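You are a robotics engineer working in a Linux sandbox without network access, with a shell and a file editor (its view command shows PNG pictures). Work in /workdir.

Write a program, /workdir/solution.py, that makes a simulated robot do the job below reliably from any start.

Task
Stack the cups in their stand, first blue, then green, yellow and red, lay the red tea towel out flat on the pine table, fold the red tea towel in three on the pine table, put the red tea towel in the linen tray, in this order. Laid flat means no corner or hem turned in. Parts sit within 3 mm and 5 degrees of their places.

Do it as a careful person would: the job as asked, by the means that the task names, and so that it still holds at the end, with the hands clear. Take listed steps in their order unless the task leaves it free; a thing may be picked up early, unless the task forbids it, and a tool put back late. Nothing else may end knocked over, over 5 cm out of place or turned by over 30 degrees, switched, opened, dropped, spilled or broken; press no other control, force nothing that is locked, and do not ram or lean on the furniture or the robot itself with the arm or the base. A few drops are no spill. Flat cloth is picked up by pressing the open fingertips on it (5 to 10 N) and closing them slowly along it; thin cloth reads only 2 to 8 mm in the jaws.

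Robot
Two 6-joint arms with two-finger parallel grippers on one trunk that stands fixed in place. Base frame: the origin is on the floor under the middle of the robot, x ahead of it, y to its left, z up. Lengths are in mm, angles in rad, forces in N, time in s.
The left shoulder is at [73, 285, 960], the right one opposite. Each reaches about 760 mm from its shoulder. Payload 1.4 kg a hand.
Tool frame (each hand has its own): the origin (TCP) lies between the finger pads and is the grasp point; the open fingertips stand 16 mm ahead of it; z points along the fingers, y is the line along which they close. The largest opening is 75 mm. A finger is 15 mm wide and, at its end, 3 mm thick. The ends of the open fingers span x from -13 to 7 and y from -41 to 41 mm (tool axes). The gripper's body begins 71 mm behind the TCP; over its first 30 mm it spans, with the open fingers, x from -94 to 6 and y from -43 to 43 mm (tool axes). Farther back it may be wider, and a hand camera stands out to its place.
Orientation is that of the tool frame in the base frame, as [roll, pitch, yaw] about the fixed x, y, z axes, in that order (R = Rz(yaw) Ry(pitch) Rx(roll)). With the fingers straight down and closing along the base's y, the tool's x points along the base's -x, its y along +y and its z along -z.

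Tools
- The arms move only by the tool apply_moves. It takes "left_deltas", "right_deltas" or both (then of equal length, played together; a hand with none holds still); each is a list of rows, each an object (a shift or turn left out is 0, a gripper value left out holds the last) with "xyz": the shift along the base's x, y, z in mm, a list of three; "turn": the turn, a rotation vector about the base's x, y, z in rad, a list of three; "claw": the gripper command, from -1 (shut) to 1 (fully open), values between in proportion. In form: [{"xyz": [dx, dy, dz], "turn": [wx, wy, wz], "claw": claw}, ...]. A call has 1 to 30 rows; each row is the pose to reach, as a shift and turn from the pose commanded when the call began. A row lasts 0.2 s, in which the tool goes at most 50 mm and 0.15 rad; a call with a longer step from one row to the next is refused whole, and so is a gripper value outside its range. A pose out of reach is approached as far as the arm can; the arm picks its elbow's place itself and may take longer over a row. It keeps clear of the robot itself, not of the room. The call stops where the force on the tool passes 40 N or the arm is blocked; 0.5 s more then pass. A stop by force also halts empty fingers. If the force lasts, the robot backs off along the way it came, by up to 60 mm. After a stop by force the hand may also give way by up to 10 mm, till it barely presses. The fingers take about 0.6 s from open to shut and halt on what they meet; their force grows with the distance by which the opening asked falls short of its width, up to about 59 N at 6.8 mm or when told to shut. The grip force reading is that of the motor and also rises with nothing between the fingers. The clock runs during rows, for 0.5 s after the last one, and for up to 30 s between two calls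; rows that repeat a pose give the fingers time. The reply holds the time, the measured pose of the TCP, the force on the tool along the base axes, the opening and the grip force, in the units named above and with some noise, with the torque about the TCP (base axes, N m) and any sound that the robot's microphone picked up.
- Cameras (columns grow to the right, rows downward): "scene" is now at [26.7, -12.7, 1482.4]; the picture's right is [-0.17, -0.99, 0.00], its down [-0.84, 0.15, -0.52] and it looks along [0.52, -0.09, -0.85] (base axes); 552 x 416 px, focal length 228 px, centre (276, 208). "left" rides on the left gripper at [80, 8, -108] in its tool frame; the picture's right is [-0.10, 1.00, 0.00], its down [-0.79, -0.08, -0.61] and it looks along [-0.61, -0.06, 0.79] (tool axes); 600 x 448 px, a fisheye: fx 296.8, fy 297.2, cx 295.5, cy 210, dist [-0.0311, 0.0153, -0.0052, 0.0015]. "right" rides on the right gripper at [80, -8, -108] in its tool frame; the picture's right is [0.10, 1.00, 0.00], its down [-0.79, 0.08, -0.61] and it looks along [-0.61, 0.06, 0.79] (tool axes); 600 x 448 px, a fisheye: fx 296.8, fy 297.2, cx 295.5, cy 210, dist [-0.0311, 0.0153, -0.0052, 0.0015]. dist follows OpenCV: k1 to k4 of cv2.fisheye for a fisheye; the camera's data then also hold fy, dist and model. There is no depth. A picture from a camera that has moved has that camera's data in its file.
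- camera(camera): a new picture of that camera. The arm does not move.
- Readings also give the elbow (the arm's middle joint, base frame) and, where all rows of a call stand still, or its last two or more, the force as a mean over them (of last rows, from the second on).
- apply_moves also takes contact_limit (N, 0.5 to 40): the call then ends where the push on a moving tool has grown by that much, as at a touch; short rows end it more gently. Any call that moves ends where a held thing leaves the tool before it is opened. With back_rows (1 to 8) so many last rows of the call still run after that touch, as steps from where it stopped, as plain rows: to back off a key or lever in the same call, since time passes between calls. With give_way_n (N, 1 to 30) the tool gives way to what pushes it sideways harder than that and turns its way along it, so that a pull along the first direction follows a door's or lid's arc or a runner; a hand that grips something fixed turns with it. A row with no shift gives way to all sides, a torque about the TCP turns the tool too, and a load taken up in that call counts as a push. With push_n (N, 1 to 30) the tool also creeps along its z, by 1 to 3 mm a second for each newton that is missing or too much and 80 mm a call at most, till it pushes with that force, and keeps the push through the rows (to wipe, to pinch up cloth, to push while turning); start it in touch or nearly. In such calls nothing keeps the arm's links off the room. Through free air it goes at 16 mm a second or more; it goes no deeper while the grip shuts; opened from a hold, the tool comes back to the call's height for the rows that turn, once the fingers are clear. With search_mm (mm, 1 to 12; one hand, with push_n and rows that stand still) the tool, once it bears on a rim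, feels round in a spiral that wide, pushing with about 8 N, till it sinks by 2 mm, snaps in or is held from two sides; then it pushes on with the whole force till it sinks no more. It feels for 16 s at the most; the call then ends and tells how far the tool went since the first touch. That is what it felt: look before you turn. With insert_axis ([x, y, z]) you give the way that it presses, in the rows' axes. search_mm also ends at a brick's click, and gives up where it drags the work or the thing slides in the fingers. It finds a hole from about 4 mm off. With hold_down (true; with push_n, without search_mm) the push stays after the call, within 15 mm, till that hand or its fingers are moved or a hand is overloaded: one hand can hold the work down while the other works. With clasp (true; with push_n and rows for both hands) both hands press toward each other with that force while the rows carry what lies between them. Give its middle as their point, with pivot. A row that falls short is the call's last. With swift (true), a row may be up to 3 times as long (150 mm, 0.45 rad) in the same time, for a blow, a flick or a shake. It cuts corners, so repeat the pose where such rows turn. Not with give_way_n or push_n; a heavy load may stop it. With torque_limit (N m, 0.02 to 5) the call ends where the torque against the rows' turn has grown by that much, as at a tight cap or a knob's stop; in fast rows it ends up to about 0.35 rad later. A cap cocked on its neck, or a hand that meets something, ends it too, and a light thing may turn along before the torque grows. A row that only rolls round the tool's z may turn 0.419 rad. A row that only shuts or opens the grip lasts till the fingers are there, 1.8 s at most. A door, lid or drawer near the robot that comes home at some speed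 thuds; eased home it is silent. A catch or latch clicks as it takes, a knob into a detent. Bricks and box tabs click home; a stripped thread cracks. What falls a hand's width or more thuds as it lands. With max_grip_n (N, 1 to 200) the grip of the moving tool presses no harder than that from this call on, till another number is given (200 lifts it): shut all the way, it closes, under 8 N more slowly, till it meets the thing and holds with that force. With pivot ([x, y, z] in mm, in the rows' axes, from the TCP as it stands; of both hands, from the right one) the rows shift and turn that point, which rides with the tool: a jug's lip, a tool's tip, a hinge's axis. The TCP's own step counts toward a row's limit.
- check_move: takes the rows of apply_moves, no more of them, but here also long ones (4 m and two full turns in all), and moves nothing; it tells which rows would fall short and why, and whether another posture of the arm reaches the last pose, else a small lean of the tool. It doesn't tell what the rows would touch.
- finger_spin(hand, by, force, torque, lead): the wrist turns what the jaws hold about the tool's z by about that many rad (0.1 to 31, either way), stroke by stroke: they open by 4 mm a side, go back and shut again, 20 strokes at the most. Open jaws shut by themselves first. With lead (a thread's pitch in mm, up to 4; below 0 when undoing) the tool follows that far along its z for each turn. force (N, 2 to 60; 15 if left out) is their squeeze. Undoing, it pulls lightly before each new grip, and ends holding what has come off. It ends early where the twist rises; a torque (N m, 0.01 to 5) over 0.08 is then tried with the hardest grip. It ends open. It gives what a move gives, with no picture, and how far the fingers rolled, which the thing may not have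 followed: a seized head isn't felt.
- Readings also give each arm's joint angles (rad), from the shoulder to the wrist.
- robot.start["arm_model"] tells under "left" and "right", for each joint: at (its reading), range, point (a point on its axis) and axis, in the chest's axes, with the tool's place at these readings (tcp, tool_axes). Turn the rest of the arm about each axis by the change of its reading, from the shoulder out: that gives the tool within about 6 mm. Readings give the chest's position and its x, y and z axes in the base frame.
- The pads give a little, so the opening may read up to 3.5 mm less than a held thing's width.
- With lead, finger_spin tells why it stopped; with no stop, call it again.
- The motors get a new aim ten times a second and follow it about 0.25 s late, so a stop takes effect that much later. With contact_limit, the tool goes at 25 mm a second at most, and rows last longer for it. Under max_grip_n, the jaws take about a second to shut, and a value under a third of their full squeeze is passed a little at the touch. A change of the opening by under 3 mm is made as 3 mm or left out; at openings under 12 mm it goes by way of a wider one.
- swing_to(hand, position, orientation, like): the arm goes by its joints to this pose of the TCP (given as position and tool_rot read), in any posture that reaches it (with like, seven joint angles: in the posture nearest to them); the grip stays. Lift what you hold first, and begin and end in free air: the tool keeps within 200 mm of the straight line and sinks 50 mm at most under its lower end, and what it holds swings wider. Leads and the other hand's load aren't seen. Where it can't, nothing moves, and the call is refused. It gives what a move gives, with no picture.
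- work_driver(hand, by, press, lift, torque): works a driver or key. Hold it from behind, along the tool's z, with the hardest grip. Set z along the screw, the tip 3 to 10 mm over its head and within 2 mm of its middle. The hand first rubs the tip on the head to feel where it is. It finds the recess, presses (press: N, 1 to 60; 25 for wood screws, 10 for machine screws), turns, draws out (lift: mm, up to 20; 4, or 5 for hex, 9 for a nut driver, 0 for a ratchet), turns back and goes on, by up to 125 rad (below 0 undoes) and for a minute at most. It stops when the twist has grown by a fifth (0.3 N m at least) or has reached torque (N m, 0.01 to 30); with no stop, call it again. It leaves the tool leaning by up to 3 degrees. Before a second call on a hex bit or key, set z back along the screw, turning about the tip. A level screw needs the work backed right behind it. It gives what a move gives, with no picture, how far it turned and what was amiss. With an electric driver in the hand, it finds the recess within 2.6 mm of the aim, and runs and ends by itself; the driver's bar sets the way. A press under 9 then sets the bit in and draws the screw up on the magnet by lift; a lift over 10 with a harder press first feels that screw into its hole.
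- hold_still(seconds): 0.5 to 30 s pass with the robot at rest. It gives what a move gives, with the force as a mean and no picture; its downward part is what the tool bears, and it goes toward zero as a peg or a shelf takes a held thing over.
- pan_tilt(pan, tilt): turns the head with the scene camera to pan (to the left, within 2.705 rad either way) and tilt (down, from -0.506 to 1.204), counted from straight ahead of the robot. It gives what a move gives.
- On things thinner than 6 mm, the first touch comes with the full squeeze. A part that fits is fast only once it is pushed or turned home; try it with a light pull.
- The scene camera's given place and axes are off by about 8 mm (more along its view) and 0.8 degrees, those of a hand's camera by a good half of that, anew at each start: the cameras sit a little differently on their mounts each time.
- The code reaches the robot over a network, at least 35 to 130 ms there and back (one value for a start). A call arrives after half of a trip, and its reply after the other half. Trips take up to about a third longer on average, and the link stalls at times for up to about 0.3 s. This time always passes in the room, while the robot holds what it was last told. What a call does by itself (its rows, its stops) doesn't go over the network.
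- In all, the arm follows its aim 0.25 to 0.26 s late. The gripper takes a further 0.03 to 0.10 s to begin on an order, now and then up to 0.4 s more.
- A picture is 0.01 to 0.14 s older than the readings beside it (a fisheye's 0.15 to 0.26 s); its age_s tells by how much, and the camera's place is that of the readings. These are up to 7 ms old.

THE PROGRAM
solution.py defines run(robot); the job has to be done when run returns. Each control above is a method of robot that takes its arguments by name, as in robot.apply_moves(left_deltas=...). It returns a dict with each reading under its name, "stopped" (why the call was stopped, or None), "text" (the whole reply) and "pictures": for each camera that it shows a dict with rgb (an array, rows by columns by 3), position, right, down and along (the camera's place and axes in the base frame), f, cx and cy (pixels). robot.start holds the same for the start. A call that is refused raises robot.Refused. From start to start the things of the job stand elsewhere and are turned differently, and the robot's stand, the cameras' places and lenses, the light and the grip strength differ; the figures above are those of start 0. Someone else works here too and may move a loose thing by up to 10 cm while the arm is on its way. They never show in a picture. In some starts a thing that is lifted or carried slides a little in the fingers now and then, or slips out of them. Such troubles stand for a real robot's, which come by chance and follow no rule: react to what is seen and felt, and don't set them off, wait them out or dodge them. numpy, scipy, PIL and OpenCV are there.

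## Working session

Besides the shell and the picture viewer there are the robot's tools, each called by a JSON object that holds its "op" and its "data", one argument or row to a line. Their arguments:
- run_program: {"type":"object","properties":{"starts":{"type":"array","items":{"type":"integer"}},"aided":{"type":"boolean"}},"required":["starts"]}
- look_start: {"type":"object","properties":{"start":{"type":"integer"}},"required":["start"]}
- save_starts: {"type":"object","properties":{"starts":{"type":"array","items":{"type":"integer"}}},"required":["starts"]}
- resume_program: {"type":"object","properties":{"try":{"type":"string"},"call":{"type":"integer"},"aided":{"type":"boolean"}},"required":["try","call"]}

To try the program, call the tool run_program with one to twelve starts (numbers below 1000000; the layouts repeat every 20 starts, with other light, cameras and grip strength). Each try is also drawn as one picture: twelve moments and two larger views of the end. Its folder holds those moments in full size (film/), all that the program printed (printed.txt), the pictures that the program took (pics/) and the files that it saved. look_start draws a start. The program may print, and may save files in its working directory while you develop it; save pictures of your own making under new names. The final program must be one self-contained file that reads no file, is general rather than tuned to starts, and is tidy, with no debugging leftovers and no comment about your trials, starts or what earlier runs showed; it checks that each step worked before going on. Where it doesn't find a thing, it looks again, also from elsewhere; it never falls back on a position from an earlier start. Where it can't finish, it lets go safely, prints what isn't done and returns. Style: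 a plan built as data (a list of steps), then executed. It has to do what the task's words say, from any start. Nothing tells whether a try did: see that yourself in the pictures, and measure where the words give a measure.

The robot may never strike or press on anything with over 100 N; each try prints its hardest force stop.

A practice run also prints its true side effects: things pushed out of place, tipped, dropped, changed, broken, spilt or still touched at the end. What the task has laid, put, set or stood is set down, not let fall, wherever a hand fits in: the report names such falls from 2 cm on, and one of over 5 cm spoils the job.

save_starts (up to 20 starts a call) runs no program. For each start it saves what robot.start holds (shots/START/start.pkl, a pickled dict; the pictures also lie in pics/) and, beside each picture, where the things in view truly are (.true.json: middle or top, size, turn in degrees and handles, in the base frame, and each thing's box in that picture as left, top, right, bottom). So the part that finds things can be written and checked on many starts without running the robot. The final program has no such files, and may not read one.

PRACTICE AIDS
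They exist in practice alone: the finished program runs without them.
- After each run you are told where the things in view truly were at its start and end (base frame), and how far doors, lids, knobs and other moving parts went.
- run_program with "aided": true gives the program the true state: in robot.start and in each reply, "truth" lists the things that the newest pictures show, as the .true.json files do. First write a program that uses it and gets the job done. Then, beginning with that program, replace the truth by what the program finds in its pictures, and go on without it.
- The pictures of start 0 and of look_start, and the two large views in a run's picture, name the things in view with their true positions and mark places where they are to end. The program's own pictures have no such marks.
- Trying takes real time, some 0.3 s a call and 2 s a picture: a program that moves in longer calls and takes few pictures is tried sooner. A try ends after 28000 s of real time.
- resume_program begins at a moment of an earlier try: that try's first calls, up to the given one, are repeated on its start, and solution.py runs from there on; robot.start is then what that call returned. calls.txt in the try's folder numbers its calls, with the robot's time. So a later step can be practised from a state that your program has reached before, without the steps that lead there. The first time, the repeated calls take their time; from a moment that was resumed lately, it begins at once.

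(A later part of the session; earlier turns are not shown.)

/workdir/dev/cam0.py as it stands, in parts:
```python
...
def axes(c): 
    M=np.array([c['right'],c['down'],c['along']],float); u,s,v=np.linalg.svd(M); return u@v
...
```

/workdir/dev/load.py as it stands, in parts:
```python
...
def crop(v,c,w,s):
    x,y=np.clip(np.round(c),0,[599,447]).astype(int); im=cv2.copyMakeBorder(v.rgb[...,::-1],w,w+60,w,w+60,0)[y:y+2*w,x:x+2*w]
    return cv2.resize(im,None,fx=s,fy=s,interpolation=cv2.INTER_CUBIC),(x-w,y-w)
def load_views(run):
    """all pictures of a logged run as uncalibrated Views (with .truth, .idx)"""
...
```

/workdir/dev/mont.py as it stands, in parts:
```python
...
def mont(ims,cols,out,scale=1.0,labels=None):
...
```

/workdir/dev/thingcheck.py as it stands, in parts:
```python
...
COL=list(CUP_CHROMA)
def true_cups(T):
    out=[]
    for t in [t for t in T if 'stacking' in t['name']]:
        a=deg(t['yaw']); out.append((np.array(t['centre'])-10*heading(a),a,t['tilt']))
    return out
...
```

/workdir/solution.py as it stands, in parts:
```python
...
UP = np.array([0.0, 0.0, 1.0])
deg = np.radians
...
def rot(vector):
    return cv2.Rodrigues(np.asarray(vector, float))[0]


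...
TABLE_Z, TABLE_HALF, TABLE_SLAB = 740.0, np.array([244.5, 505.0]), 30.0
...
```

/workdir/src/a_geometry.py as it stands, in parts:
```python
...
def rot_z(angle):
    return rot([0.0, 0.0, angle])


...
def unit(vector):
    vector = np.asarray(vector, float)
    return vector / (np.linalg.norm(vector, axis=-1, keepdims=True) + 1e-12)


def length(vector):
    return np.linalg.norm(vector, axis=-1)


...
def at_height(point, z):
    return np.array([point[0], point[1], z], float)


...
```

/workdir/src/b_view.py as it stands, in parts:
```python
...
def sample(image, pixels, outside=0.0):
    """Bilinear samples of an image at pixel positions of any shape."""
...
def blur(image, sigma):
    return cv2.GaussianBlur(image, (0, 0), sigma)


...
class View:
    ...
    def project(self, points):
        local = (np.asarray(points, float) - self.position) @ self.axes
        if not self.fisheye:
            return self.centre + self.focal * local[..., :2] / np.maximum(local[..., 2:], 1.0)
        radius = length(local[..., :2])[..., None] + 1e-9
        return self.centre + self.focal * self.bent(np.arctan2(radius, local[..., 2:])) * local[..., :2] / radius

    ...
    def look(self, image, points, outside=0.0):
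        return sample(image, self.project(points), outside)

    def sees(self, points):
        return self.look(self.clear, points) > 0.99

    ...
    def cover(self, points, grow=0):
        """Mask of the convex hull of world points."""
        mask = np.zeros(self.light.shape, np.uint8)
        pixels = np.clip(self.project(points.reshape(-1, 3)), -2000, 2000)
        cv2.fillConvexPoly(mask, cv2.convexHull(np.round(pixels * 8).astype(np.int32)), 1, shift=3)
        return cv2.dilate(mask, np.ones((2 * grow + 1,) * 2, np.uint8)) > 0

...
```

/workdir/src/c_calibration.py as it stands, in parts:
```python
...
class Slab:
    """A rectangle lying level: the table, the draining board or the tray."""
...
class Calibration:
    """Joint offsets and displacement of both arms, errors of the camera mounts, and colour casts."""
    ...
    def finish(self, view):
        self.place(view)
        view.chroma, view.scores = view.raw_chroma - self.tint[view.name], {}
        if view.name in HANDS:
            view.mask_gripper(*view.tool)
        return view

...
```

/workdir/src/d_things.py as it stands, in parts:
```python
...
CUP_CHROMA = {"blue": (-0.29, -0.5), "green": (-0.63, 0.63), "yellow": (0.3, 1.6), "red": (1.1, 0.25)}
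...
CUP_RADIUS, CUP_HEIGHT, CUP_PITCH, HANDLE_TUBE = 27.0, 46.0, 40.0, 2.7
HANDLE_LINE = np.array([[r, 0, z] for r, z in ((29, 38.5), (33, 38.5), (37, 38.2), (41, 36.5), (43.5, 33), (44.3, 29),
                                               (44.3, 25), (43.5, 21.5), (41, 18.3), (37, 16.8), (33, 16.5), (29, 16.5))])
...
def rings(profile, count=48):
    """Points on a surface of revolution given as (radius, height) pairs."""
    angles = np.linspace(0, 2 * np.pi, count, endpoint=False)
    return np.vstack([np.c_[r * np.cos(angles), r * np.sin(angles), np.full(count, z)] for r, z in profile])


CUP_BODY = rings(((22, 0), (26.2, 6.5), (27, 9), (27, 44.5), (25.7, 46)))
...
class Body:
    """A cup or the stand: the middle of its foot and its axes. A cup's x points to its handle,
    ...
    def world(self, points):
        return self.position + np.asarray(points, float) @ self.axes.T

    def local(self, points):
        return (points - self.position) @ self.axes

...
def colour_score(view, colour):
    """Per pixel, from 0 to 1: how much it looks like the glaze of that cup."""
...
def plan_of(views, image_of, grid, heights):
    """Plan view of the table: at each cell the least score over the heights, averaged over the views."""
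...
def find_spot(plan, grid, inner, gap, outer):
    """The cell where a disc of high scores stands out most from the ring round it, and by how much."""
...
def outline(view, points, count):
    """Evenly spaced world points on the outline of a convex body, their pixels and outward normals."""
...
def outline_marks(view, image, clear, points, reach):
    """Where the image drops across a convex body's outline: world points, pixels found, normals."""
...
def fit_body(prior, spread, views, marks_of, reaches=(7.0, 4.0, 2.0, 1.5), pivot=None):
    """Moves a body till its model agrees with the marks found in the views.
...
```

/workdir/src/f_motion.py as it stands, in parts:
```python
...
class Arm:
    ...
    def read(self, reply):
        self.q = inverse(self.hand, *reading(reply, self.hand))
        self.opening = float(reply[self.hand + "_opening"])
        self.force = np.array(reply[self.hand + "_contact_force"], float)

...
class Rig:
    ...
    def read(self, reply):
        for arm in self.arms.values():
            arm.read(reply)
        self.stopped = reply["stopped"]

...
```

```bash
cd /workdir; cat src/d_things.py; cat dev/harness.py dev/load.py dev/thingcheck.py dev/e1.py dev/build.sh dev/calcheck.py
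```

```text
# ---------------------------------------------------------------- cups, stand, board and tray

CUP_CHROMA = {"blue": (-0.29, -0.5), "green": (-0.63, 0.63), "yellow": (0.3, 1.6), "red": (1.1, 0.25)}
NEUTRAL_CHROMA = np.array([0.12, 0.25])
CUP_RADIUS, CUP_HEIGHT, CUP_PITCH, HANDLE_TUBE = 27.0, 46.0, 40.0, 2.7
HANDLE_LINE = np.array([[r, 0, z] for r, z in ((29, 38.5), (33, 38.5), (37, 38.2), (41, 36.5), (43.5, 33), (44.3, 29),
                                               (44.3, 25), (43.5, 21.5), (41, 18.3), (37, 16.8), (33, 16.5), (29, 16.5))])
STAND_RADIUS, STAND_FLOOR, STAND_HEIGHT, WIRE_RADIUS = 40.0, 3.0, 151.0, 1.7
WIRE_PROFILE = ((3.0, 30.5), (137.0, 30.5), (151.0, 35.0))
BOARD_HALF, BOARD_TOP = np.array([95.0, 90.0]), TABLE_Z + 8
TRAY_HALF, TRAY_FLOOR, TRAY_TOP = np.array([175.0, 100.0]), TABLE_Z + 6, TABLE_Z + 35


def rings(profile, count=48):
    """Points on a surface of revolution given as (radius, height) pairs."""
    angles = np.linspace(0, 2 * np.pi, count, endpoint=False)
    return np.vstack([np.c_[r * np.cos(angles), r * np.sin(angles), np.full(count, z)] for r, z in profile])


CUP_BODY = rings(((22, 0), (26.2, 6.5), (27, 9), (27, 44.5), (25.7, 46)))
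STAND_DISC = rings(((39.5, 0), (40, 1.5), (39, 3)))


def wire_points(heights):
    """Points of the stand's four wires at the given heights, in the stand's axes."""
    radii = np.interp(heights, *np.transpose(WIRE_PROFILE))
    return np.array([heading(np.pi / 4 + k * np.pi / 2) * radii[:, None] + UP * heights[:, None] for k in range(4)])


@dataclass
class Body:
    """A cup or the stand: the middle of its foot and its axes. A cup's x points to its handle,
    the stand's x to a gap between two wires. match is the share of its outline that was seen."""
    position: np.ndarray
    axes: np.ndarray = field(default_factory=lambda: np.eye(3))
    match: float = 0.0

    def world(self, points):
        return self.position + np.asarray(points, float) @ self.axes.T

    def local(self, points):
        return (points - self.position) @ self.axes

    @property
    def yaw(self):
        return bearing(self.axes[:, 0])

    @property
    def tilt(self):
        return float(np.arccos(np.clip(self.axes[2, 2], -1, 1)))


def colour_score(view, colour):
    """Per pixel, from 0 to 1: how much it looks like the glaze of that cup."""
    if colour not in view.scores:
        target = np.array(CUP_CHROMA[colour]) - NEUTRAL_CHROMA
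        along, across = np.moveaxis((view.chroma - NEUTRAL_CHROMA) @ np.array([target, [target[1], -target[0]]]).T, 2, 0)
        view.scores[colour] = ramp((along - np.abs(across)) / (target @ target), 0.1, 0.7)
    return view.scores[colour]


def warmth(view):
    """Per pixel, 0 on grey things and 1 on the pine top or anything more colourful."""
    if "warmth" not in view.scores:
        grid = Slab(np.array([500.0, 0.0]), 0.0, np.array([200.0, 450.0]), TABLE_Z).grid(12.0)
        strength = length(view.chroma - [0.03, 0.06]).astype(np.float32)
        seen = view.look(strength, grid[view.sees(grid)])
        wood = np.clip(np.median(seen), 0.2, 0.45) if len(seen) > 50 else 0.37
        view.scores["warmth"] = ramp(strength / wood, 0.3, 0.95)
    return view.scores["warmth"]


def plan_of(views, image_of, grid, heights):
    """Plan view of the table: at each cell the least score over the heights, averaged over the views."""
    total, weight = 0, 1e-3
    for view in views:
        layers = [np.dstack([grid[..., :2], np.full(grid.shape[:2], z)]) for z in heights]
        seen = np.all([view.sees(layer) for layer in layers], 0) * unit(view.position - grid)[..., 2] ** 2
        total = total + seen * np.min([view.look(image_of(view), layer) for layer in layers], 0)
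        weight = weight + seen
    return total / weight, weight > 0.05


def find_spot(plan, grid, inner, gap, outer):
    """The cell where a disc of high scores stands out most from the ring round it, and by how much."""
    step = length(grid[1, 0] - grid[0, 0])
    span = np.arange(-int(outer / step), int(outer / step) + 1) * step
    radius = np.hypot(*np.meshgrid(span, span))
    disc, ring = radius <= inner, (radius >= gap) & (radius <= outer)
    contrast = cv2.filter2D(plan.astype(np.float32), -1, (disc / disc.sum() - ring / ring.sum()).astype(np.float32))
    index = np.unravel_index(contrast.argmax(), contrast.shape)
    return grid[index], float(contrast[index])


def outline(view, points, count):
    """Evenly spaced world points on the outline of a convex body, their pixels and outward normals."""
    pixels = view.project(points)
    order = cv2.convexHull(pixels.astype(np.float32), returnPoints=False).ravel()
    order = np.r_[order, order[0]]
    sides = np.diff(pixels[order], axis=0)
    way = np.r_[0, np.cumsum(length(sides))]
    spots = (np.arange(count) + 0.5) * way[-1] / count
    found = np.array([np.interp(spots, way, points[order, k]) for k in range(3)]).T
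    tangents = unit(sides[np.searchsorted(way, spots) - 1])
    return found, view.project(found), np.c_[tangents[:, 1], -tangents[:, 0]]


def probe(pixels, normals, reach):
    offsets = np.arange(-reach, reach + 0.1, 0.25)
    return offsets, pixels[:, None] + offsets[:, None] * normals[:, None]


def outline_marks(view, image, clear, points, reach):
    """Where the image drops across a convex body's outline: world points, pixels found, normals."""
    found, pixels, normals = outline(view, points, 72)
    offsets, probes = probe(pixels, normals, reach)
    width = (1.2 + reach / 8) * normals[:, None]
    drop = sample(image, probes - width) - sample(image, probes + width)
    drop *= (sample(clear, probes - width) > 0.99) * (sample(clear, probes + width) > 0.99)
    offset, strength = strongest_step(drop, offsets)
    keep = (strength > 0.25) & (sample(clear, pixels) > 0.99)
    return found[keep], (pixels + offset[:, None] * normals)[keep], normals[keep], (sample(clear, pixels) > 0.99).sum()


def fit_body(prior, spread, views, marks_of, reaches=(7.0, 4.0, 2.0, 1.5), pivot=None):
    """Moves a body till its model agrees with the marks found in the views.

    spread holds the prior's uncertainty along and about the body's own axes; reaches are in mm."""
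    pivot = np.zeros(3) if pivot is None else pivot

    def moved(scaled):
        change = scaled * spread
        turn = rot(change[3:])
        return Body(prior.world(change[:3] + pivot - turn @ pivot), prior.axes @ turn)

    def misses(scaled, marks):
        body = moved(scaled)
        return np.concatenate([((v.project(body.world(points)) - pixels) * normals).sum(1)
                               for v, (points, pixels, normals) in zip(views, marks)])

    def residuals(scaled, marks, scale):
        miss = misses(scaled, marks)
        return np.r_[scaled, 0.7 * np.sign(miss) * np.sqrt(np.log1p((miss / scale) ** 2))]

    scaled = np.zeros(6)
    for reach in reaches:
        body, marks, possible = moved(scaled), [], 0
        for view in views:
            size = view.focal[0] / length(body.position - view.position)
            points, pixels, normals, count = marks_of(view, body, max(2.0, reach * size))
            marks.append((body.local(points), pixels, normals))
            possible += count
        scaled = least_squares(residuals, scaled, args=(marks, max(0.7, reach / 3)), max_nfev=8).x
    body = moved(scaled)
    body.match = float((np.abs(misses(scaled, marks)) < 1.5).sum() / max(possible, 30))
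    return body


def cup_marks(colour):
    def marks(view, cup, reach):
        return outline_marks(view, colour_score(view, colour), view.clear, cup.world(CUP_BODY), reach)
    return marks


def turn_to_handle(cup, colour, views):
    """The cup turned so that its handle lies on the thin strip of glaze seen beside its body."""
    turns = deg(np.arange(0, 360, 2))
    handles = cup.world(np.array([HANDLE_LINE[2:-2] @ rot_z(turn).T for turn in turns]))
    score = np.zeros(len(turns))
    for view in views:
        size = view.focal[0] / length(cup.position - view.position)
        kernel = cv2.getStructuringElement(cv2.MORPH_ELLIPSE, (2 * int(6 * size) + 5,) * 2)
        strips = blur(cv2.morphologyEx(colour_score(view, colour), cv2.MORPH_TOPHAT, kernel), 0.6 + size)
        shown = view.look(view.clear * ~view.cover(cup.world(CUP_BODY), 1 + int(2 * size)), handles)
        score += size * (shown * (view.look(strips, handles) - 0.12)).mean(1)
    best = ndimage.gaussian_filter1d(score, 1.5, mode="wrap").argmax()
    return Body(cup.position, cup.axes @ rot_z(turns[best]), cup.match), float(score[best])


def find_cup(colour, views, table):
    """A cup anywhere on the table, or None."""
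    grid = table.grid(4.0, -30.0)
    plan, _ = plan_of(views, lambda view: colour_score(view, colour), grid, TABLE_Z + np.array([16, 28, 40]))
    spot, contrast = find_spot(plan, grid, 21, 36, 50)
    return fit_cup(Body(at_height(spot, TABLE_Z + 3)), colour, views, 8.0) if contrast > 0.3 else None


def fit_cup(cup, colour, views, doubt=4.0):
    """Refines the pose of a cup that stands on the table or the board."""
    views = [v for v in views if v.sees(cup.world(CUP_BODY)).mean() > 0.4]
    if not views:
        return Body(cup.position, cup.axes)
    upright = Body(at_height(cup.position, TABLE_Z + 3), rot_z(cup.yaw))
    spread = np.r_[doubt, doubt, 4.0, 0.08, 0.08, 1e-4]
    cup = fit_body(upright, spread, views, cup_marks(colour), (2 * doubt, doubt, 2.5, 1.5), 23 * UP)
    return turn_to_handle(cup, colour, views)[0]


def wire_strength(view, stand, heights, reach):
    """How much the picture looks like a wire at and beside points of the wires."""
    points = stand.world(wire_points(heights)).reshape(-1, 3)
    pixels, normals = view.normals(points, np.tile([stand.axes[:, 2], view.axes[:, 0]], (len(points), 1, 1)))
    offsets, probes = probe(pixels, normals, reach)
    half = (WIRE_RADIUS * view.focal[0] / length(points - view.position))[:, None, None] * normals[:, None]
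    margin = half + 1.8 * normals[:, None]
    if "features" not in view.scores:
        view.scores["features"] = view.features().astype(np.float32)
    left, right = (sample(view.scores["features"], probes + side * margin) for side in (1, -1))
    inside = [length(sample(view.scores["features"], probes + share * half) - (left + right) / 2) for share in (-0.6, 0, 0.6)]
    strength = (np.mean(inside, 0) - 0.5 * length(left - right)) * (sample(view.clear, probes) > 0.99)
    return points, pixels, normals, offsets, strength


def stand_marks(hidden):
    """Marks on the stand's disc and wires; hidden lists the point sets of things in the way."""
    def marks(view, stand, reach):
        clear = view.clear.copy()
        for points in hidden:
            clear[view.cover(points, 2)] = 0
        points, pixels, normals, count = outline_marks(view, 1 - warmth(view), clear, stand.world(STAND_DISC), reach)
        if reach > 4.5:
            return points, pixels, normals, count
        on_wire, at, across, offsets, strength = wire_strength(view, stand, np.arange(20.0, 151.0, 4.0), reach)
        offset, strength = strongest_step(ndimage.uniform_filter1d(strength, 3, 0)[::2], offsets)
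        keep = np.arange(0, len(at), 2)[strength > 0.04]
        return (np.vstack([points, on_wire[keep]]), np.vstack([pixels, at[keep] + offset[strength > 0.04, None] * across[keep]]),
                np.vstack([normals, across[keep]]), count + view.sees(on_wire[::2]).sum() // 2)
    return marks


def turn_to_wires(stand, views):
    turns, heights = deg(np.arange(0, 90, 2)), np.arange(12.0, 151.0, 6.0)
    score = [sum(np.clip(wire_strength(view, Body(stand.position, rot_z(turn)), heights, 1.0)[-1], -0.05, 0.15).max(1).sum()
                 for view in views) for turn in turns]
    return Body(stand.position, rot_z(turns[ndimage.gaussian_filter1d(score, 1.0, mode="wrap").argmax()]), stand.match)


def fit_stand(stand, views, hidden=(), doubt=4.0):
    """Refines the stand's place by its disc, then its turn and place by the wires too."""
    views = [v for v in views if v.sees(stand.world(STAND_DISC)).mean() > 0.3]
    if not views:
        return Body(stand.position, stand.axes)

    def disc_marks(view, body, reach):
        return stand_marks(hidden)(view, body, max(reach, 4.6))

    level = Body(at_height(stand.position, TABLE_Z), rot_z(stand.yaw))
    stand = fit_body(level, np.r_[doubt, doubt, 2.0, 0.005, 0.005, 1e-4], views, disc_marks, (2.5 * doubt, doubt, 2.0))
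    return fit_body(turn_to_wires(stand, views), np.r_[2.0, 2.0, 2.0, 0.008, 0.008, 0.05], views, stand_marks(hidden), (2.0, 1.5, 1.5))


def find_stand(views, table, hidden=()):
    """The stand, by its grey disc, anywhere on the table; None if it is not seen."""
    grid = table.grid(3.0, 8.0)
    plan, seen = plan_of(views, lambda view: 1 - warmth(view), grid, [TABLE_Z + STAND_FLOOR])
    spot, contrast = find_spot(plan * seen, grid, 38, 45, 60)
    return fit_stand(Body(at_height(spot, TABLE_Z)), views, hidden, 6.0) if contrast > 0.15 else None


def find_slab(view, image, table, half, top):
    """The board or the tray: the rectangle of its size that the image fills best."""
    grid = table.grid(4.0, -40.0)
    plan = view.look(image, np.dstack([grid[..., :2], np.full(grid.shape[:2], top)])) * (table.outside(grid) < -6)
    span = np.arange(-55, 56) * 4.0
    cells = np.dstack(np.meshgrid(span, span, 0.0, indexing="ij"))
    best = (-np.inf, None)
    for yaw in deg(np.arange(-90, 90, 2)):
        outside = Slab(np.zeros(2), yaw, half, top).outside(cells)
        inner, ring = (outside < 0) & (outside > -25), (outside > 0) & (outside < 20)
        contrast = cv2.filter2D(plan.astype(np.float32), -1, (inner / inner.sum() - ring / ring.sum()).astype(np.float32))
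        index = np.unravel_index(contrast.argmax(), contrast.shape)
        if contrast[index] > best[0]:
            best = (contrast[index], Slab(grid[index][:2], table.yaw + yaw, half, top))
    return best[1] if best[0] > 0.25 else None


def find_board(view, table):
    return find_slab(view, 1 - warmth(view), table, BOARD_HALF, BOARD_TOP)


def find_tray(view, table):
    """The tray is darker than the pine round it, and brown."""
    grid = table.grid(8.0, 10.0)
    dark = ramp(np.percentile(view.look(view.light, grid), 60) - view.light, 0.2, 0.55)
    brown = 1 - ramp(length(view.chroma - [0.48, 0.49]), 0.25, 0.4)
    return find_slab(view, dark * brown, table, TRAY_HALF, (TRAY_FLOOR + TRAY_TOP) / 2)


import pickle as _pk, os as _os
class Spy:
    """dev only: records every call"""
    def __init__(s,robot):
        s._r=robot; s.start=robot.start; s.Refused=robot.Refused; s.log=[('start',{},robot.start)]; s.n=0; s.truth=robot.start.get('truth')
    def __getattr__(s,name):
        f=getattr(s._r,name)
        def call(**kw):
            s.n+=1
            r=f(**kw); s.log.append((name,kw,r))
            if r.get('truth') and r.get('pictures'): s.truth=r['truth']
            if r.get('stopped'): print('  [stopped]',s.n,r['stopped'])
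            return r
        return call
    def save(s): _pk.dump(s.log,open('log.pkl','wb'))
def T(spy,name): return [t for t in spy.truth if name in t['name']]
np.set_printoptions(precision=2,suppress=True,linewidth=200)
def err(rig,h):
    a=rig.arms[h]; p,R=a.pose; g,G=a.pose_at(a.goal)
    return 'pos %s err %s rot %s F %s open %.1f'%(p.round(1),(p-g).round(1),np.degrees(turn_of(R@G.T)).round(1),a.force,a.opening)
import glob,sys
sys.path.insert(0,'/workdir/dev')
for _f in sorted(glob.glob('/workdir/src/*.py')): exec(compile(open(_f).read(),_f,'exec'))
import pickle,json,time
from mont import mont
np.set_printoptions(precision=2,suppress=True,linewidth=200)
def read_pose(r,h): return np.array(r[h+'_position'],float),Rotation.from_euler('xyz',r[h+'_tool_rot']).as_matrix()
def dots(im,px,col=(255,255,0),s=1,o=(0,0),r=1):
    for u in (np.asarray(px).reshape(-1,2)-o+.5)*s-.5:
        if np.all(np.abs(u)<5000): cv2.circle(im,tuple(np.round(u*8).astype(int)),int(r*8),col,-1,cv2.LINE_AA,3)
def crop(v,c,w,s):
    x,y=np.clip(np.round(c),0,[599,447]).astype(int); im=cv2.copyMakeBorder(v.rgb[...,::-1],w,w+60,w,w+60,0)[y:y+2*w,x:x+2*w]
    return cv2.resize(im,None,fx=s,fy=s,interpolation=cv2.INTER_CUBIC),(x-w,y-w)
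def load_views(run):
    """all pictures of a logged run as uncalibrated Views (with .truth, .idx)"""
    log=pickle.load(open('/workdir/runs/%s/log.pkl'%run,'rb')); last=log[0][2]; V=[]
    for i,(n,kw,r) in enumerate(log):
        if 'left_position' in r: last=r
        for name,p in r.get('pictures',{}).items():
            v=View(name,p,inverse(name,*read_pose(last,name)),last[name+'_opening']) if name in HANDS else View(name,p)
            v.truth=r.get('truth'); v.idx=i; v.last=last; V.append(v)
    return log,V
def truth_of(V,name):
    for v in V:
        t=[t for t in v.truth or [] if name in t['name']]
        if t: return t
exec(open('/workdir/dev/load.py').read())
COL=list(CUP_CHROMA)
def true_cups(T):
    out=[]
    for t in [t for t in T if 'stacking' in t['name']]:
        a=deg(t['yaw']); out.append((np.array(t['centre'])-10*heading(a),a,t['tilt']))
    return out
def draw_body(im,v,pts,col,s=1,o=(0,0)): dots(im,outline(v,pts,30)[1],col,s,o,r=.8)
if __name__=='__main__':
  ims=[]
  for run in sys.argv[1:]:
    log,V=load_views(run); W=V[3:16]; cal=Calibration(); c,t=pickle.load(open('runs/%s/cal2.pkl'%run,'rb')); cal.__dict__.update(c); table=Slab(**t)
    for v in V: cal.finish(v)
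    T=W[-1].truth; t0=time.time(); R=[v for v in W if v.name!='left']
    for col,(p,a,tilt) in zip(COL,true_cups(T)):
        cup=find_cup(col,R,table)
        print(run,col,cup.world([0,0,23])-p,'yaw %.0f tilt %.0f/%d match %.2f'%(np.degrees(wrap(cup.yaw-a)),np.degrees(cup.tilt),tilt,cup.match))
        v=min([v for v in R if v.sees(cup.world(CUP_BODY)).mean()>.9],key=lambda v:length(v.position-cup.position)); im,o=crop(v,v.project(cup.world([0,0,23])),60,3)
        draw_body(im,v,cup.world(CUP_BODY),(255,255,255),3,o); dots(im,v.project(cup.world(HANDLE_LINE)),(255,0,255),3,o); ims.append(im)
    st=find_stand(R,table); ts=[t for t in T if 'stand' in t['name']][0]
    print(run,'stand',st.position-[*ts['centre'][:2],740],'yaw %.1f tilt %.1f match %.2f'%(np.degrees(wrap(4*(st.yaw-deg(ts['yaw']))))/4,np.degrees(st.tilt),st.match))
    v=min([v for v in R if v.sees(st.world(STAND_DISC)).mean()>.9],key=lambda v:length(v.position-st.position)); im,o=crop(v,v.project(st.world([0,0,70])),90,2)
    draw_body(im,v,st.world(STAND_DISC),(255,0,0),2,o); dots(im,v.project(st.world(wire_points(np.arange(151,0,-20.)))),(255,0,255),2,o); ims.append(im)
    b=find_board(W[-1],table); tb=[t for t in T if 'board' in t['name']][0]; tr=find_tray(W[-1],table); tt=[t for t in T if 'tray' in t['name']][0]
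    print('   board',b.centre-tb['centre'][:2],round(np.degrees(b.yaw)),tb['yaw'],'tray',tr.centre-tt['top'][:2],round(np.degrees(tr.yaw)),'t',time.time()-t0)
  mont(ims,5,'view/m.png')
SURVEY = [((300,-330,1000),0,15),((470,-300,990),0,48),((390,-260,975),55,20),((370,-380,975),-50,15),((300,-170,975),20,0),((250,-450,980),-35,12)]
def mirrored(hand,p,yaw,lean):
    s=1 if hand=='right' else -1
    return np.array(p,float)*[1,s,1],tool(deg(yaw)*s,deg(lean))
def joint_track(a,b,n): return [a+(b-a)*t for t in np.linspace(0,1,n+1)[1:]]
def calibrate(rig):
    views=[]
    for p,yaw,lean in SURVEY:
        tr={}
        for h in HANDS:
            a=rig.arms[h]; q=a.solve(mirrored(h,p,yaw,lean)); assert joint_margin(q)>0.02,(h,p,q); tr[h]=joint_track(a.goal,q,int(np.abs(q-a.goal).max()/0.11)+2)
        rig.follow(tr)
        for h in HANDS: views.append(rig.look(h))
    rig.read(rig.robot.pan_tilt(pan=0.0,tilt=1.02))
    sc=rig.look('scene'); views.append(sc)
    table=best_rectangle(sc,sc.features(),np.array([510.,0]),(420,720),TABLE_HALF,TABLE_Z,deg(np.arange(-8,8.1,1)))
    print(table); t=time.time(); print(rig.calibration.solve(views,table),time.time()-t); print(table)
    for k in rig.calibration.mount: print(k,rig.calibration.mount[k][:3],np.degrees(rig.calibration.mount[k][3:]),np.degrees(rig.calibration.joints.get(k,0)),rig.calibration.tint[k])
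    return table,views
import time
def run(robot):
    spy=Spy(robot); rig=Rig(spy)
    try:
        table,views=calibrate(rig)
        # settle tests
        for p,yaw,lean in [((450,-250,980),10,50),((452,-252,950),10,50),((400,-200,950),10,30),((402,-200,950),10,30),((400,-198,952),10,30)]:
            rig.move('right',mirrored('right',p,yaw,lean)); print('move',err(rig,'right'))
            for k in range(3): rig.follow({'right':[rig.arms['right'].goal]}); print('   it',err(rig,'right'))
            rig.read(spy.hold_still(seconds=2)); print('   hold',err(rig,'right'),rig.arms['right'].lag)
        # views of the right gripper
        rig.move('right',(np.array([380,-130,1000.]),tool(0,deg(20))))
        rig.move('left',(np.array([330,200,1000.]),tool(deg(-45),deg(30))))
        for lp,ly,ll,ry_,rl,claw in [((330,40,1130),-90,50,0,20,1),((330,40,1130),-90,50,0,20,-1),((330,40,1130),-90,50,90,0,1),((330,40,1130),-90,50,-60,0,1)]:
            A=(np.array(lp,float),tool(deg(ly),deg(ll))); B=(np.array([340,-170,1000.]),tool(deg(ry_),deg(rl)))
            print(rig.arms['left'].reaches(A),rig.arms['right'].reaches(B),rig.arms['left'].solve(A),rig.arms['right'].solve(B))
            rig.move('right',B,claw=claw); rig.move('left',A); rig.look('left')
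        _pk.dump(rig.calibration.__dict__,open('cal.pkl','wb'))
    finally: spy.save()
#!/bin/bash
# build.sh experiment.py : sources + harness + experiment
cd /workdir; cat src/[a-y]*.py dev/harness.py "$1" > solution.py; python3 -m py_compile solution.py && wc -l solution.py
exec(open('/workdir/dev/load.py').read())
def calibrated(run,n=13):
    log,V=load_views(run); W=V[3:3+n]
    cal=Calibration()
    for v in W: cal.finish(v)
    sc=[v for v in W if v.name=='scene'][0]
    table=best_rectangle(sc,sc.features(),np.array([510.,0]),(420,720),TABLE_HALF,TABLE_Z,deg(np.arange(-8,8.1,1)))
    t=time.time(); ag=cal.solve(W,table); tt=truth_of(V,'table')[0]
    print(run,table.centre-tt['top'][:2],np.degrees(table.yaw).round(2),{k:round(float(a),2) for k,a in ag.items()},round(time.time()-t))
    for k in cal.mount: print('   ',k,cal.mount[k][:3],np.degrees(cal.mount[k][3:]),np.degrees(cal.joints.get(k,0)),cal.shift.get(k))
    for v in V: cal.finish(v)
    return log,V,cal,table
if __name__=='__main__':
  for run in sys.argv[1:]:
    log,V,cal,table=calibrated(run); pickle.dump((cal.__dict__,table.__dict__),open('/workdir/runs/%s/cal2.pkl'%run,'wb'))
    for v in V[3:16]:
        l,z,px,n=table_edges(v,table,5)
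        m=-((v.project(table.world(l,0.)+z[:,None]*UP)-px)*n).sum(1)
        s=''
        for nm,sel in (('far',l[:,0]>250),('near',l[:,0]<-250),('L',l[:,1]>512),('R',l[:,1]<-512)):
            s+=' %s %5.1f(%3d%s)'%(nm,np.median(m[sel]) if sel.sum() else 0,sel.sum(),'s' if sel.sum() and z[sel].mean()<730 else ' ')
        print('      ',v.name.ljust(6),s)
```

```bash
cd /workdir; cat > /tmp/t8.py <<'EOF'
exec(open('/workdir/dev/thingcheck.py').read().split("if __name__")[0])
ims=[]
for run in ['009_start2','009_start3','009_start5']:
    log,V=load_views(run); W=V[3:16]; cal=Calibration(); c,t=pickle.load(open('runs/%s/cal2.pkl'%run,'rb')); cal.__dict__.update(c); table=Slab(**t)
    for v in V: cal.finish(v)
    T=W[-1].truth; R=[v for v in V[3:] if v.name=='right']
    for col,(p,a,tilt) in zip(COL,true_cups(T)):
        vs=sorted([v for v in R if v.sees(p+CUP_BODY).mean()>.9],key=lambda v:length(v.position-p))
        for v in (vs[0],vs[len(vs)//2]):
            d=length(v.position-p); w=int(55*297/d); im,o=crop(v,v.project(p),w,100/w); ims.append(cv2.resize(im,(200,200)))
mont(ims,8,'view/m.png')
EOF
python3 /tmp/t8.py; cat dev/mont.py; ls runs/003_start2/pics | head -50
```

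```text
import sys,glob,cv2,numpy as np
def mont(ims,cols,out,scale=1.0,labels=None):
    H=max(i.shape[0] for i in ims); W=max(i.shape[1] for i in ims); T=[]
    for k,i in enumerate(ims):
        t=np.zeros((H,W,3),np.uint8); t[:i.shape[0],:i.shape[1]]=i
        if scale!=1: t=cv2.resize(t,None,fx=scale,fy=scale,interpolation=cv2.INTER_AREA if scale<1 else cv2.INTER_CUBIC)
        if labels: cv2.putText(t,str(labels[k]),(3,14),0,0.5,(255,0,255),1)
        T.append(t)
    while len(T)%cols: T.append(np.zeros_like(T[0]))
    cv2.imwrite(out,np.vstack([np.hstack(T[k:k+cols]) for k in range(0,len(T),cols)]))
if __name__=='__main__':
    cols=int(sys.argv[1]); sc=float(sys.argv[2]); fs=sys.argv[3:]
    mont([cv2.imread(f) for f in fs],cols,'/workdir/view/m.png',sc,[f.split('/')[-1][:-4] for f in fs])
000_left.json
000_left.png
000_right.json
000_right.png
000_scene.json
000_scene.png
002_scene.json
002_scene.png
004_right.json
004_right.png
006_right.json
006_right.png
009_right.json
009_right.png
011_right.json
011_right.png
013_right.json
013_right.png
015_right.json
015_right.png
019_left.json
019_left.png
022_left.json
022_left.png
024_left.json
024_left.png
025_right.json
025_right.png
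026_scene.json
026_scene.png
031_right.json
031_right.png
033_right.json
033_right.png
035_right.json
035_right.png
038_right.json
038_right.png
043_left.json
043_left.png
045_left.json
045_left.png
```

View /workdir/view/m.png

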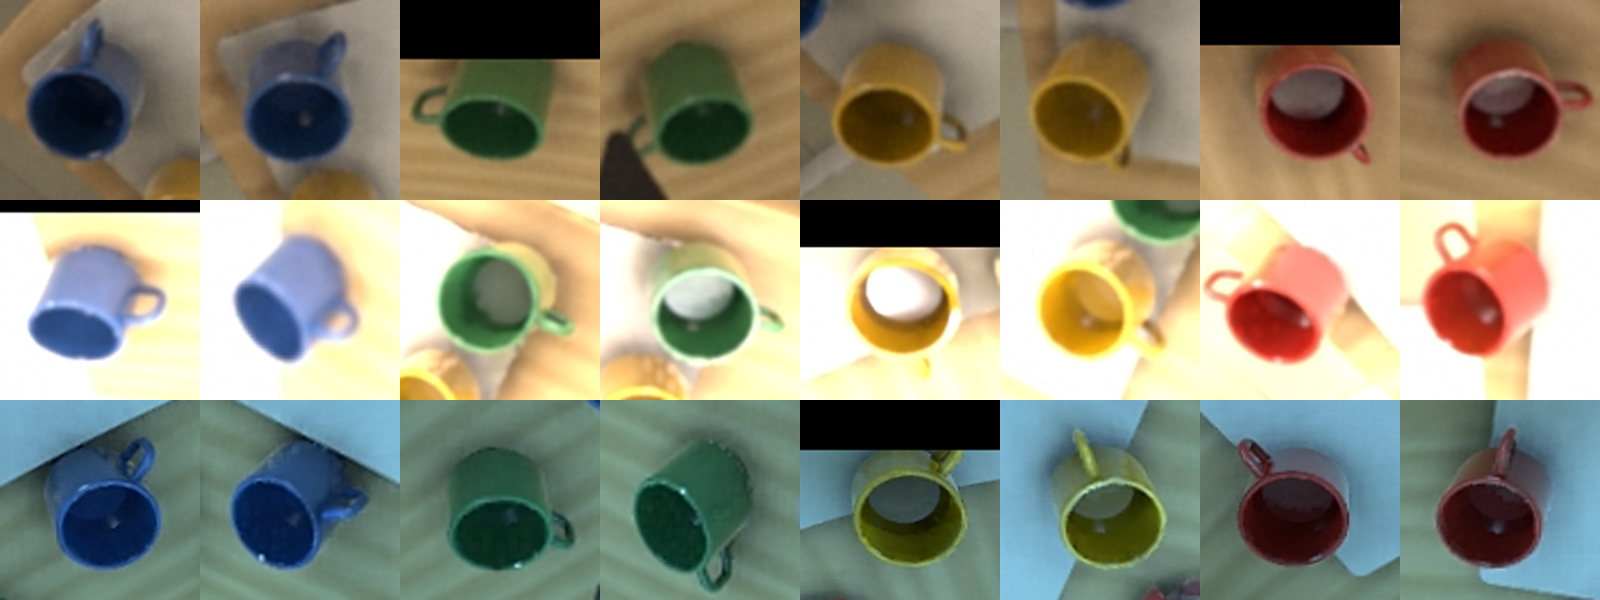

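```bash
cd /workdir; python3 - <<'EOF'
s=open('src/d_things.py').read()
a=s.index('def cup_marks(colour):'); b=s.index('def wire_strength')
new='''def likeness(view, colour):
    """Per pixel, rising towards the colour of that cup; its steps show on any background."""
    if (colour, "like") not in view.scores:
        view.scores[colour, "like"] = -length(view.chroma - CUP_CHROMA[colour]).astype(np.float32)
    return view.scores[colour, "like"]


def cup_marks(colour):
    """Marks on a cup's outline and on the edge of its shaded inside."""
    def marks(view, cup, reach):
        outer = outline_marks(view, likeness(view, colour), view.clear, cup.world(CUP_BODY), reach, 0.1, 48)
        if unit(view.position - cup.world(CUP_HEIGHT * UP)) @ cup.axes[:, 2] < 0.15:
            return outer
        inner = outline_marks(view, -view.light, view.clear, cup.world(CUP_MOUTH), min(reach, 5.0), 0.1)
        return [np.vstack(pair) for pair in zip(outer[:3], inner[:3])] + [outer[3] + inner[3]]
    return marks


def shift_to_mouth(cup, colour, view, doubt):
    """The cup moved level to where its mouth fits the picture best."""
    span = np.arange(-doubt, doubt + 0.1, 1.0)
    shifts = np.dstack(np.meshgrid(span, span, 0.0)).reshape(-1, 1, 3)

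    def on_ring(image, radius):
        return view.look(image, cup.world(rings(((radius, CUP_HEIGHT),), 32)) + shifts)

    glaze, like = colour_score(view, colour), likeness(view, colour)
    step = np.clip(on_ring(view.light, 25.5) - on_ring(view.light, 21.5), -0.1, 0.3)
    step += 0.5 * np.clip(on_ring(like, 25.0) - on_ring(like, 30.0), -0.1, 0.3) + 0.2 * on_ring(glaze, 21.5)
    best = (step * on_ring(view.clear, 25.0)).mean(1).argmax()
    return Body(cup.position + shifts[best, 0], cup.axes)


def handle_scores(cup, colour, view):
    """For each turn of the cup, how well its handle would lie on a thin strip in the picture."""
    size = view.focal[0] / length(cup.position - view.position)
    line = np.array([HANDLE_LINE[1:-1] @ rot_z(turn).T for turn in HANDLE_TURNS])
    points = cup.world(line).reshape(-1, 3)
    tangents = (np.gradient(line, axis=1) @ cup.axes.T).reshape(-1, 3)
    pixels, normals = view.normals(points, np.stack([unit(tangents), unit(tangents)], 1))
    aside = (HANDLE_TUBE * size * 1.3 + 1.5) * normals
    like = blur(likeness(view, colour), 0.4 + 0.6 * size)
    middle, left, right = (sample(like, pixels + side * aside, -9) for side in (0, 1, -1))
    ridge = np.clip(middle - (left + right) / 2 - 0.25 * np.abs(left - right), -0.05, 0.3)
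    shown = sample(view.clear * ~view.cover(cup.world(CUP_BODY), int(1 + size)), pixels)
    before = view.look(view.clear * view.cover(cup.world(CUP_BODY)) * ~view.cover(cup.world(CUP_MOUTH), 2), points)
    before *= (points - cup.position) @ cup.axes[:, :2] @ cup.local(view.position)[:2] > 0
    return ((shown + 0.5 * before) * (ridge - 0.03)).reshape(line.shape[:2]).mean(1) * min(size, 2.0)


def turn_to_handle(cup, scores):
    best = ndimage.gaussian_filter1d(scores, 1.5, mode="wrap").argmax()
    return Body(cup.position, cup.axes @ rot_z(HANDLE_TURNS[best]), cup.match)


def fit_cup(cup, colour, view, doubt=10.0, rise=3.0, tilt=0.06):
    """A cup's pose in one view, searched round the given one; its turn is kept."""
    cup = shift_to_mouth(cup, colour, view, doubt)
    spread = np.r_[4.0, 4.0, rise, tilt, tilt, 1e-4]
    return fit_body(cup, spread, [view], cup_marks(colour), (3.0, 2.0, 1.5), CUP_HEIGHT * UP)


def find_cup(colour, views, table):
    """A cup anywhere on the table, or None."""
    grid = table.grid(4.0, -30.0)
    plan, _ = plan_of(views, lambda view: colour_score(view, colour), grid, TABLE_Z + np.array([36, 48]))
    spot, contrast = find_spot(plan, grid, 24, 38, 52)
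    if contrast < 0.15:
        return None
    rough = Body(at_height(spot, TABLE_Z + 3))
    views = [v for v in views if v.fisheye and v.sees(rough.world(CUP_BODY)).mean() > 0.8]
    fits = [(v, fit_cup(rough, colour, v, 14.0)) for v in views]
    fits = [(v, cup) for v, cup in fits if cup.match > 0.4]
    if not fits:
        return rough
    weights = [length(v.position - rough.position) ** -4 for v, _ in fits]
    mouth = np.average([cup.world(CUP_HEIGHT * UP) for _, cup in fits], 0, weights)
    axis = unit(np.average([cup.axes[:, 2] for _, cup in fits], 0, weights))
    cup = Body(mouth - CUP_HEIGHT * axis, rot(np.cross(UP, axis)), max(cup.match for _, cup in fits))
    return turn_to_handle(cup, sum(handle_scores(fit, colour, v) for v, fit in fits))


'''
s=s[:a]+new+s[b:]
s=s.replace('''def outline_marks(view, image, clear, points, reach):''','''def outline_marks(view, image, clear, points, reach, least=0.25, count=72):''').replace('outline(view, points, 72)','outline(view, points, count)').replace('(strength > 0.25)','(strength > least)')
s=s.replace('''STAND_DISC = rings(''','''CUP_MOUTH = rings(((23.8, 45.3),))
HANDLE_TURNS = deg(np.arange(0, 360, 2))
STAND_DISC = rings(''')
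open('src/d_things.py','w').write(s)
EOF
python3 dev/thingcheck.py 009_start2 009_start3 009_start5
```

```text
009_start2 blue [-4.44 -4.53 -1.87] yaw 1 tilt 2/0 match 0.98
009_start2 green [-1.62 -3.2  -1.09] yaw -1 tilt 3/0 match 0.98
009_start2 yellow [ 1.1  -7.31 -6.25] yaw -1 tilt 2/0 match 0.99
009_start2 red [-4.08  0.31  0.06] yaw -2 tilt 2/0 match 1.00
009_start2 stand [-3.49 -1.05  5.37] yaw -0.2 tilt 0.4 match 1.12
   board [-4.14 -1.56] 86 -94.0 tray [12.38  5.93] 0 t 2.2797603607177734
009_start3 blue [-0.66 -7.14 -0.59] yaw -0 tilt 4/0 match 0.94
009_start3 green [-1.11 -0.39 -2.8 ] yaw -1 tilt 2/0 match 0.90
009_start3 yellow [ 1.65 -0.7  -7.33] yaw -1 tilt 2/0 match 0.99
009_start3 red [-3.29 -6.97 -2.19] yaw -0 tilt 11/13 match 0.98
009_start3 stand [ 0.85 -3.59  1.25] yaw 0.8 tilt 0.4 match 0.92
   board [-3.36 -1.8 ] 88 -93.0 tray [14.63 10.47] 0 t 2.075704574584961
009_start5 blue [-0.4  -0.88  3.73] yaw 1 tilt 1/0 match 0.99
009_start5 green [ 0.85 -3.05  1.89] yaw 0 tilt 1/0 match 1.00
009_start5 yellow [ 0.22  1.72 -0.45] yaw 0 tilt 1/0 match 0.99
009_start5 red [ 0.68 -2.62  1.1 ] yaw -0 tilt 1/0 match 0.98
009_start5 stand [-1.55 -0.05  4.99] yaw -1.3 tilt 0.4 match 1.17
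   board [-0.16 -1.13] 82 -98.0 tray [6.1  6.09] 0 t 2.0595648288726807
```

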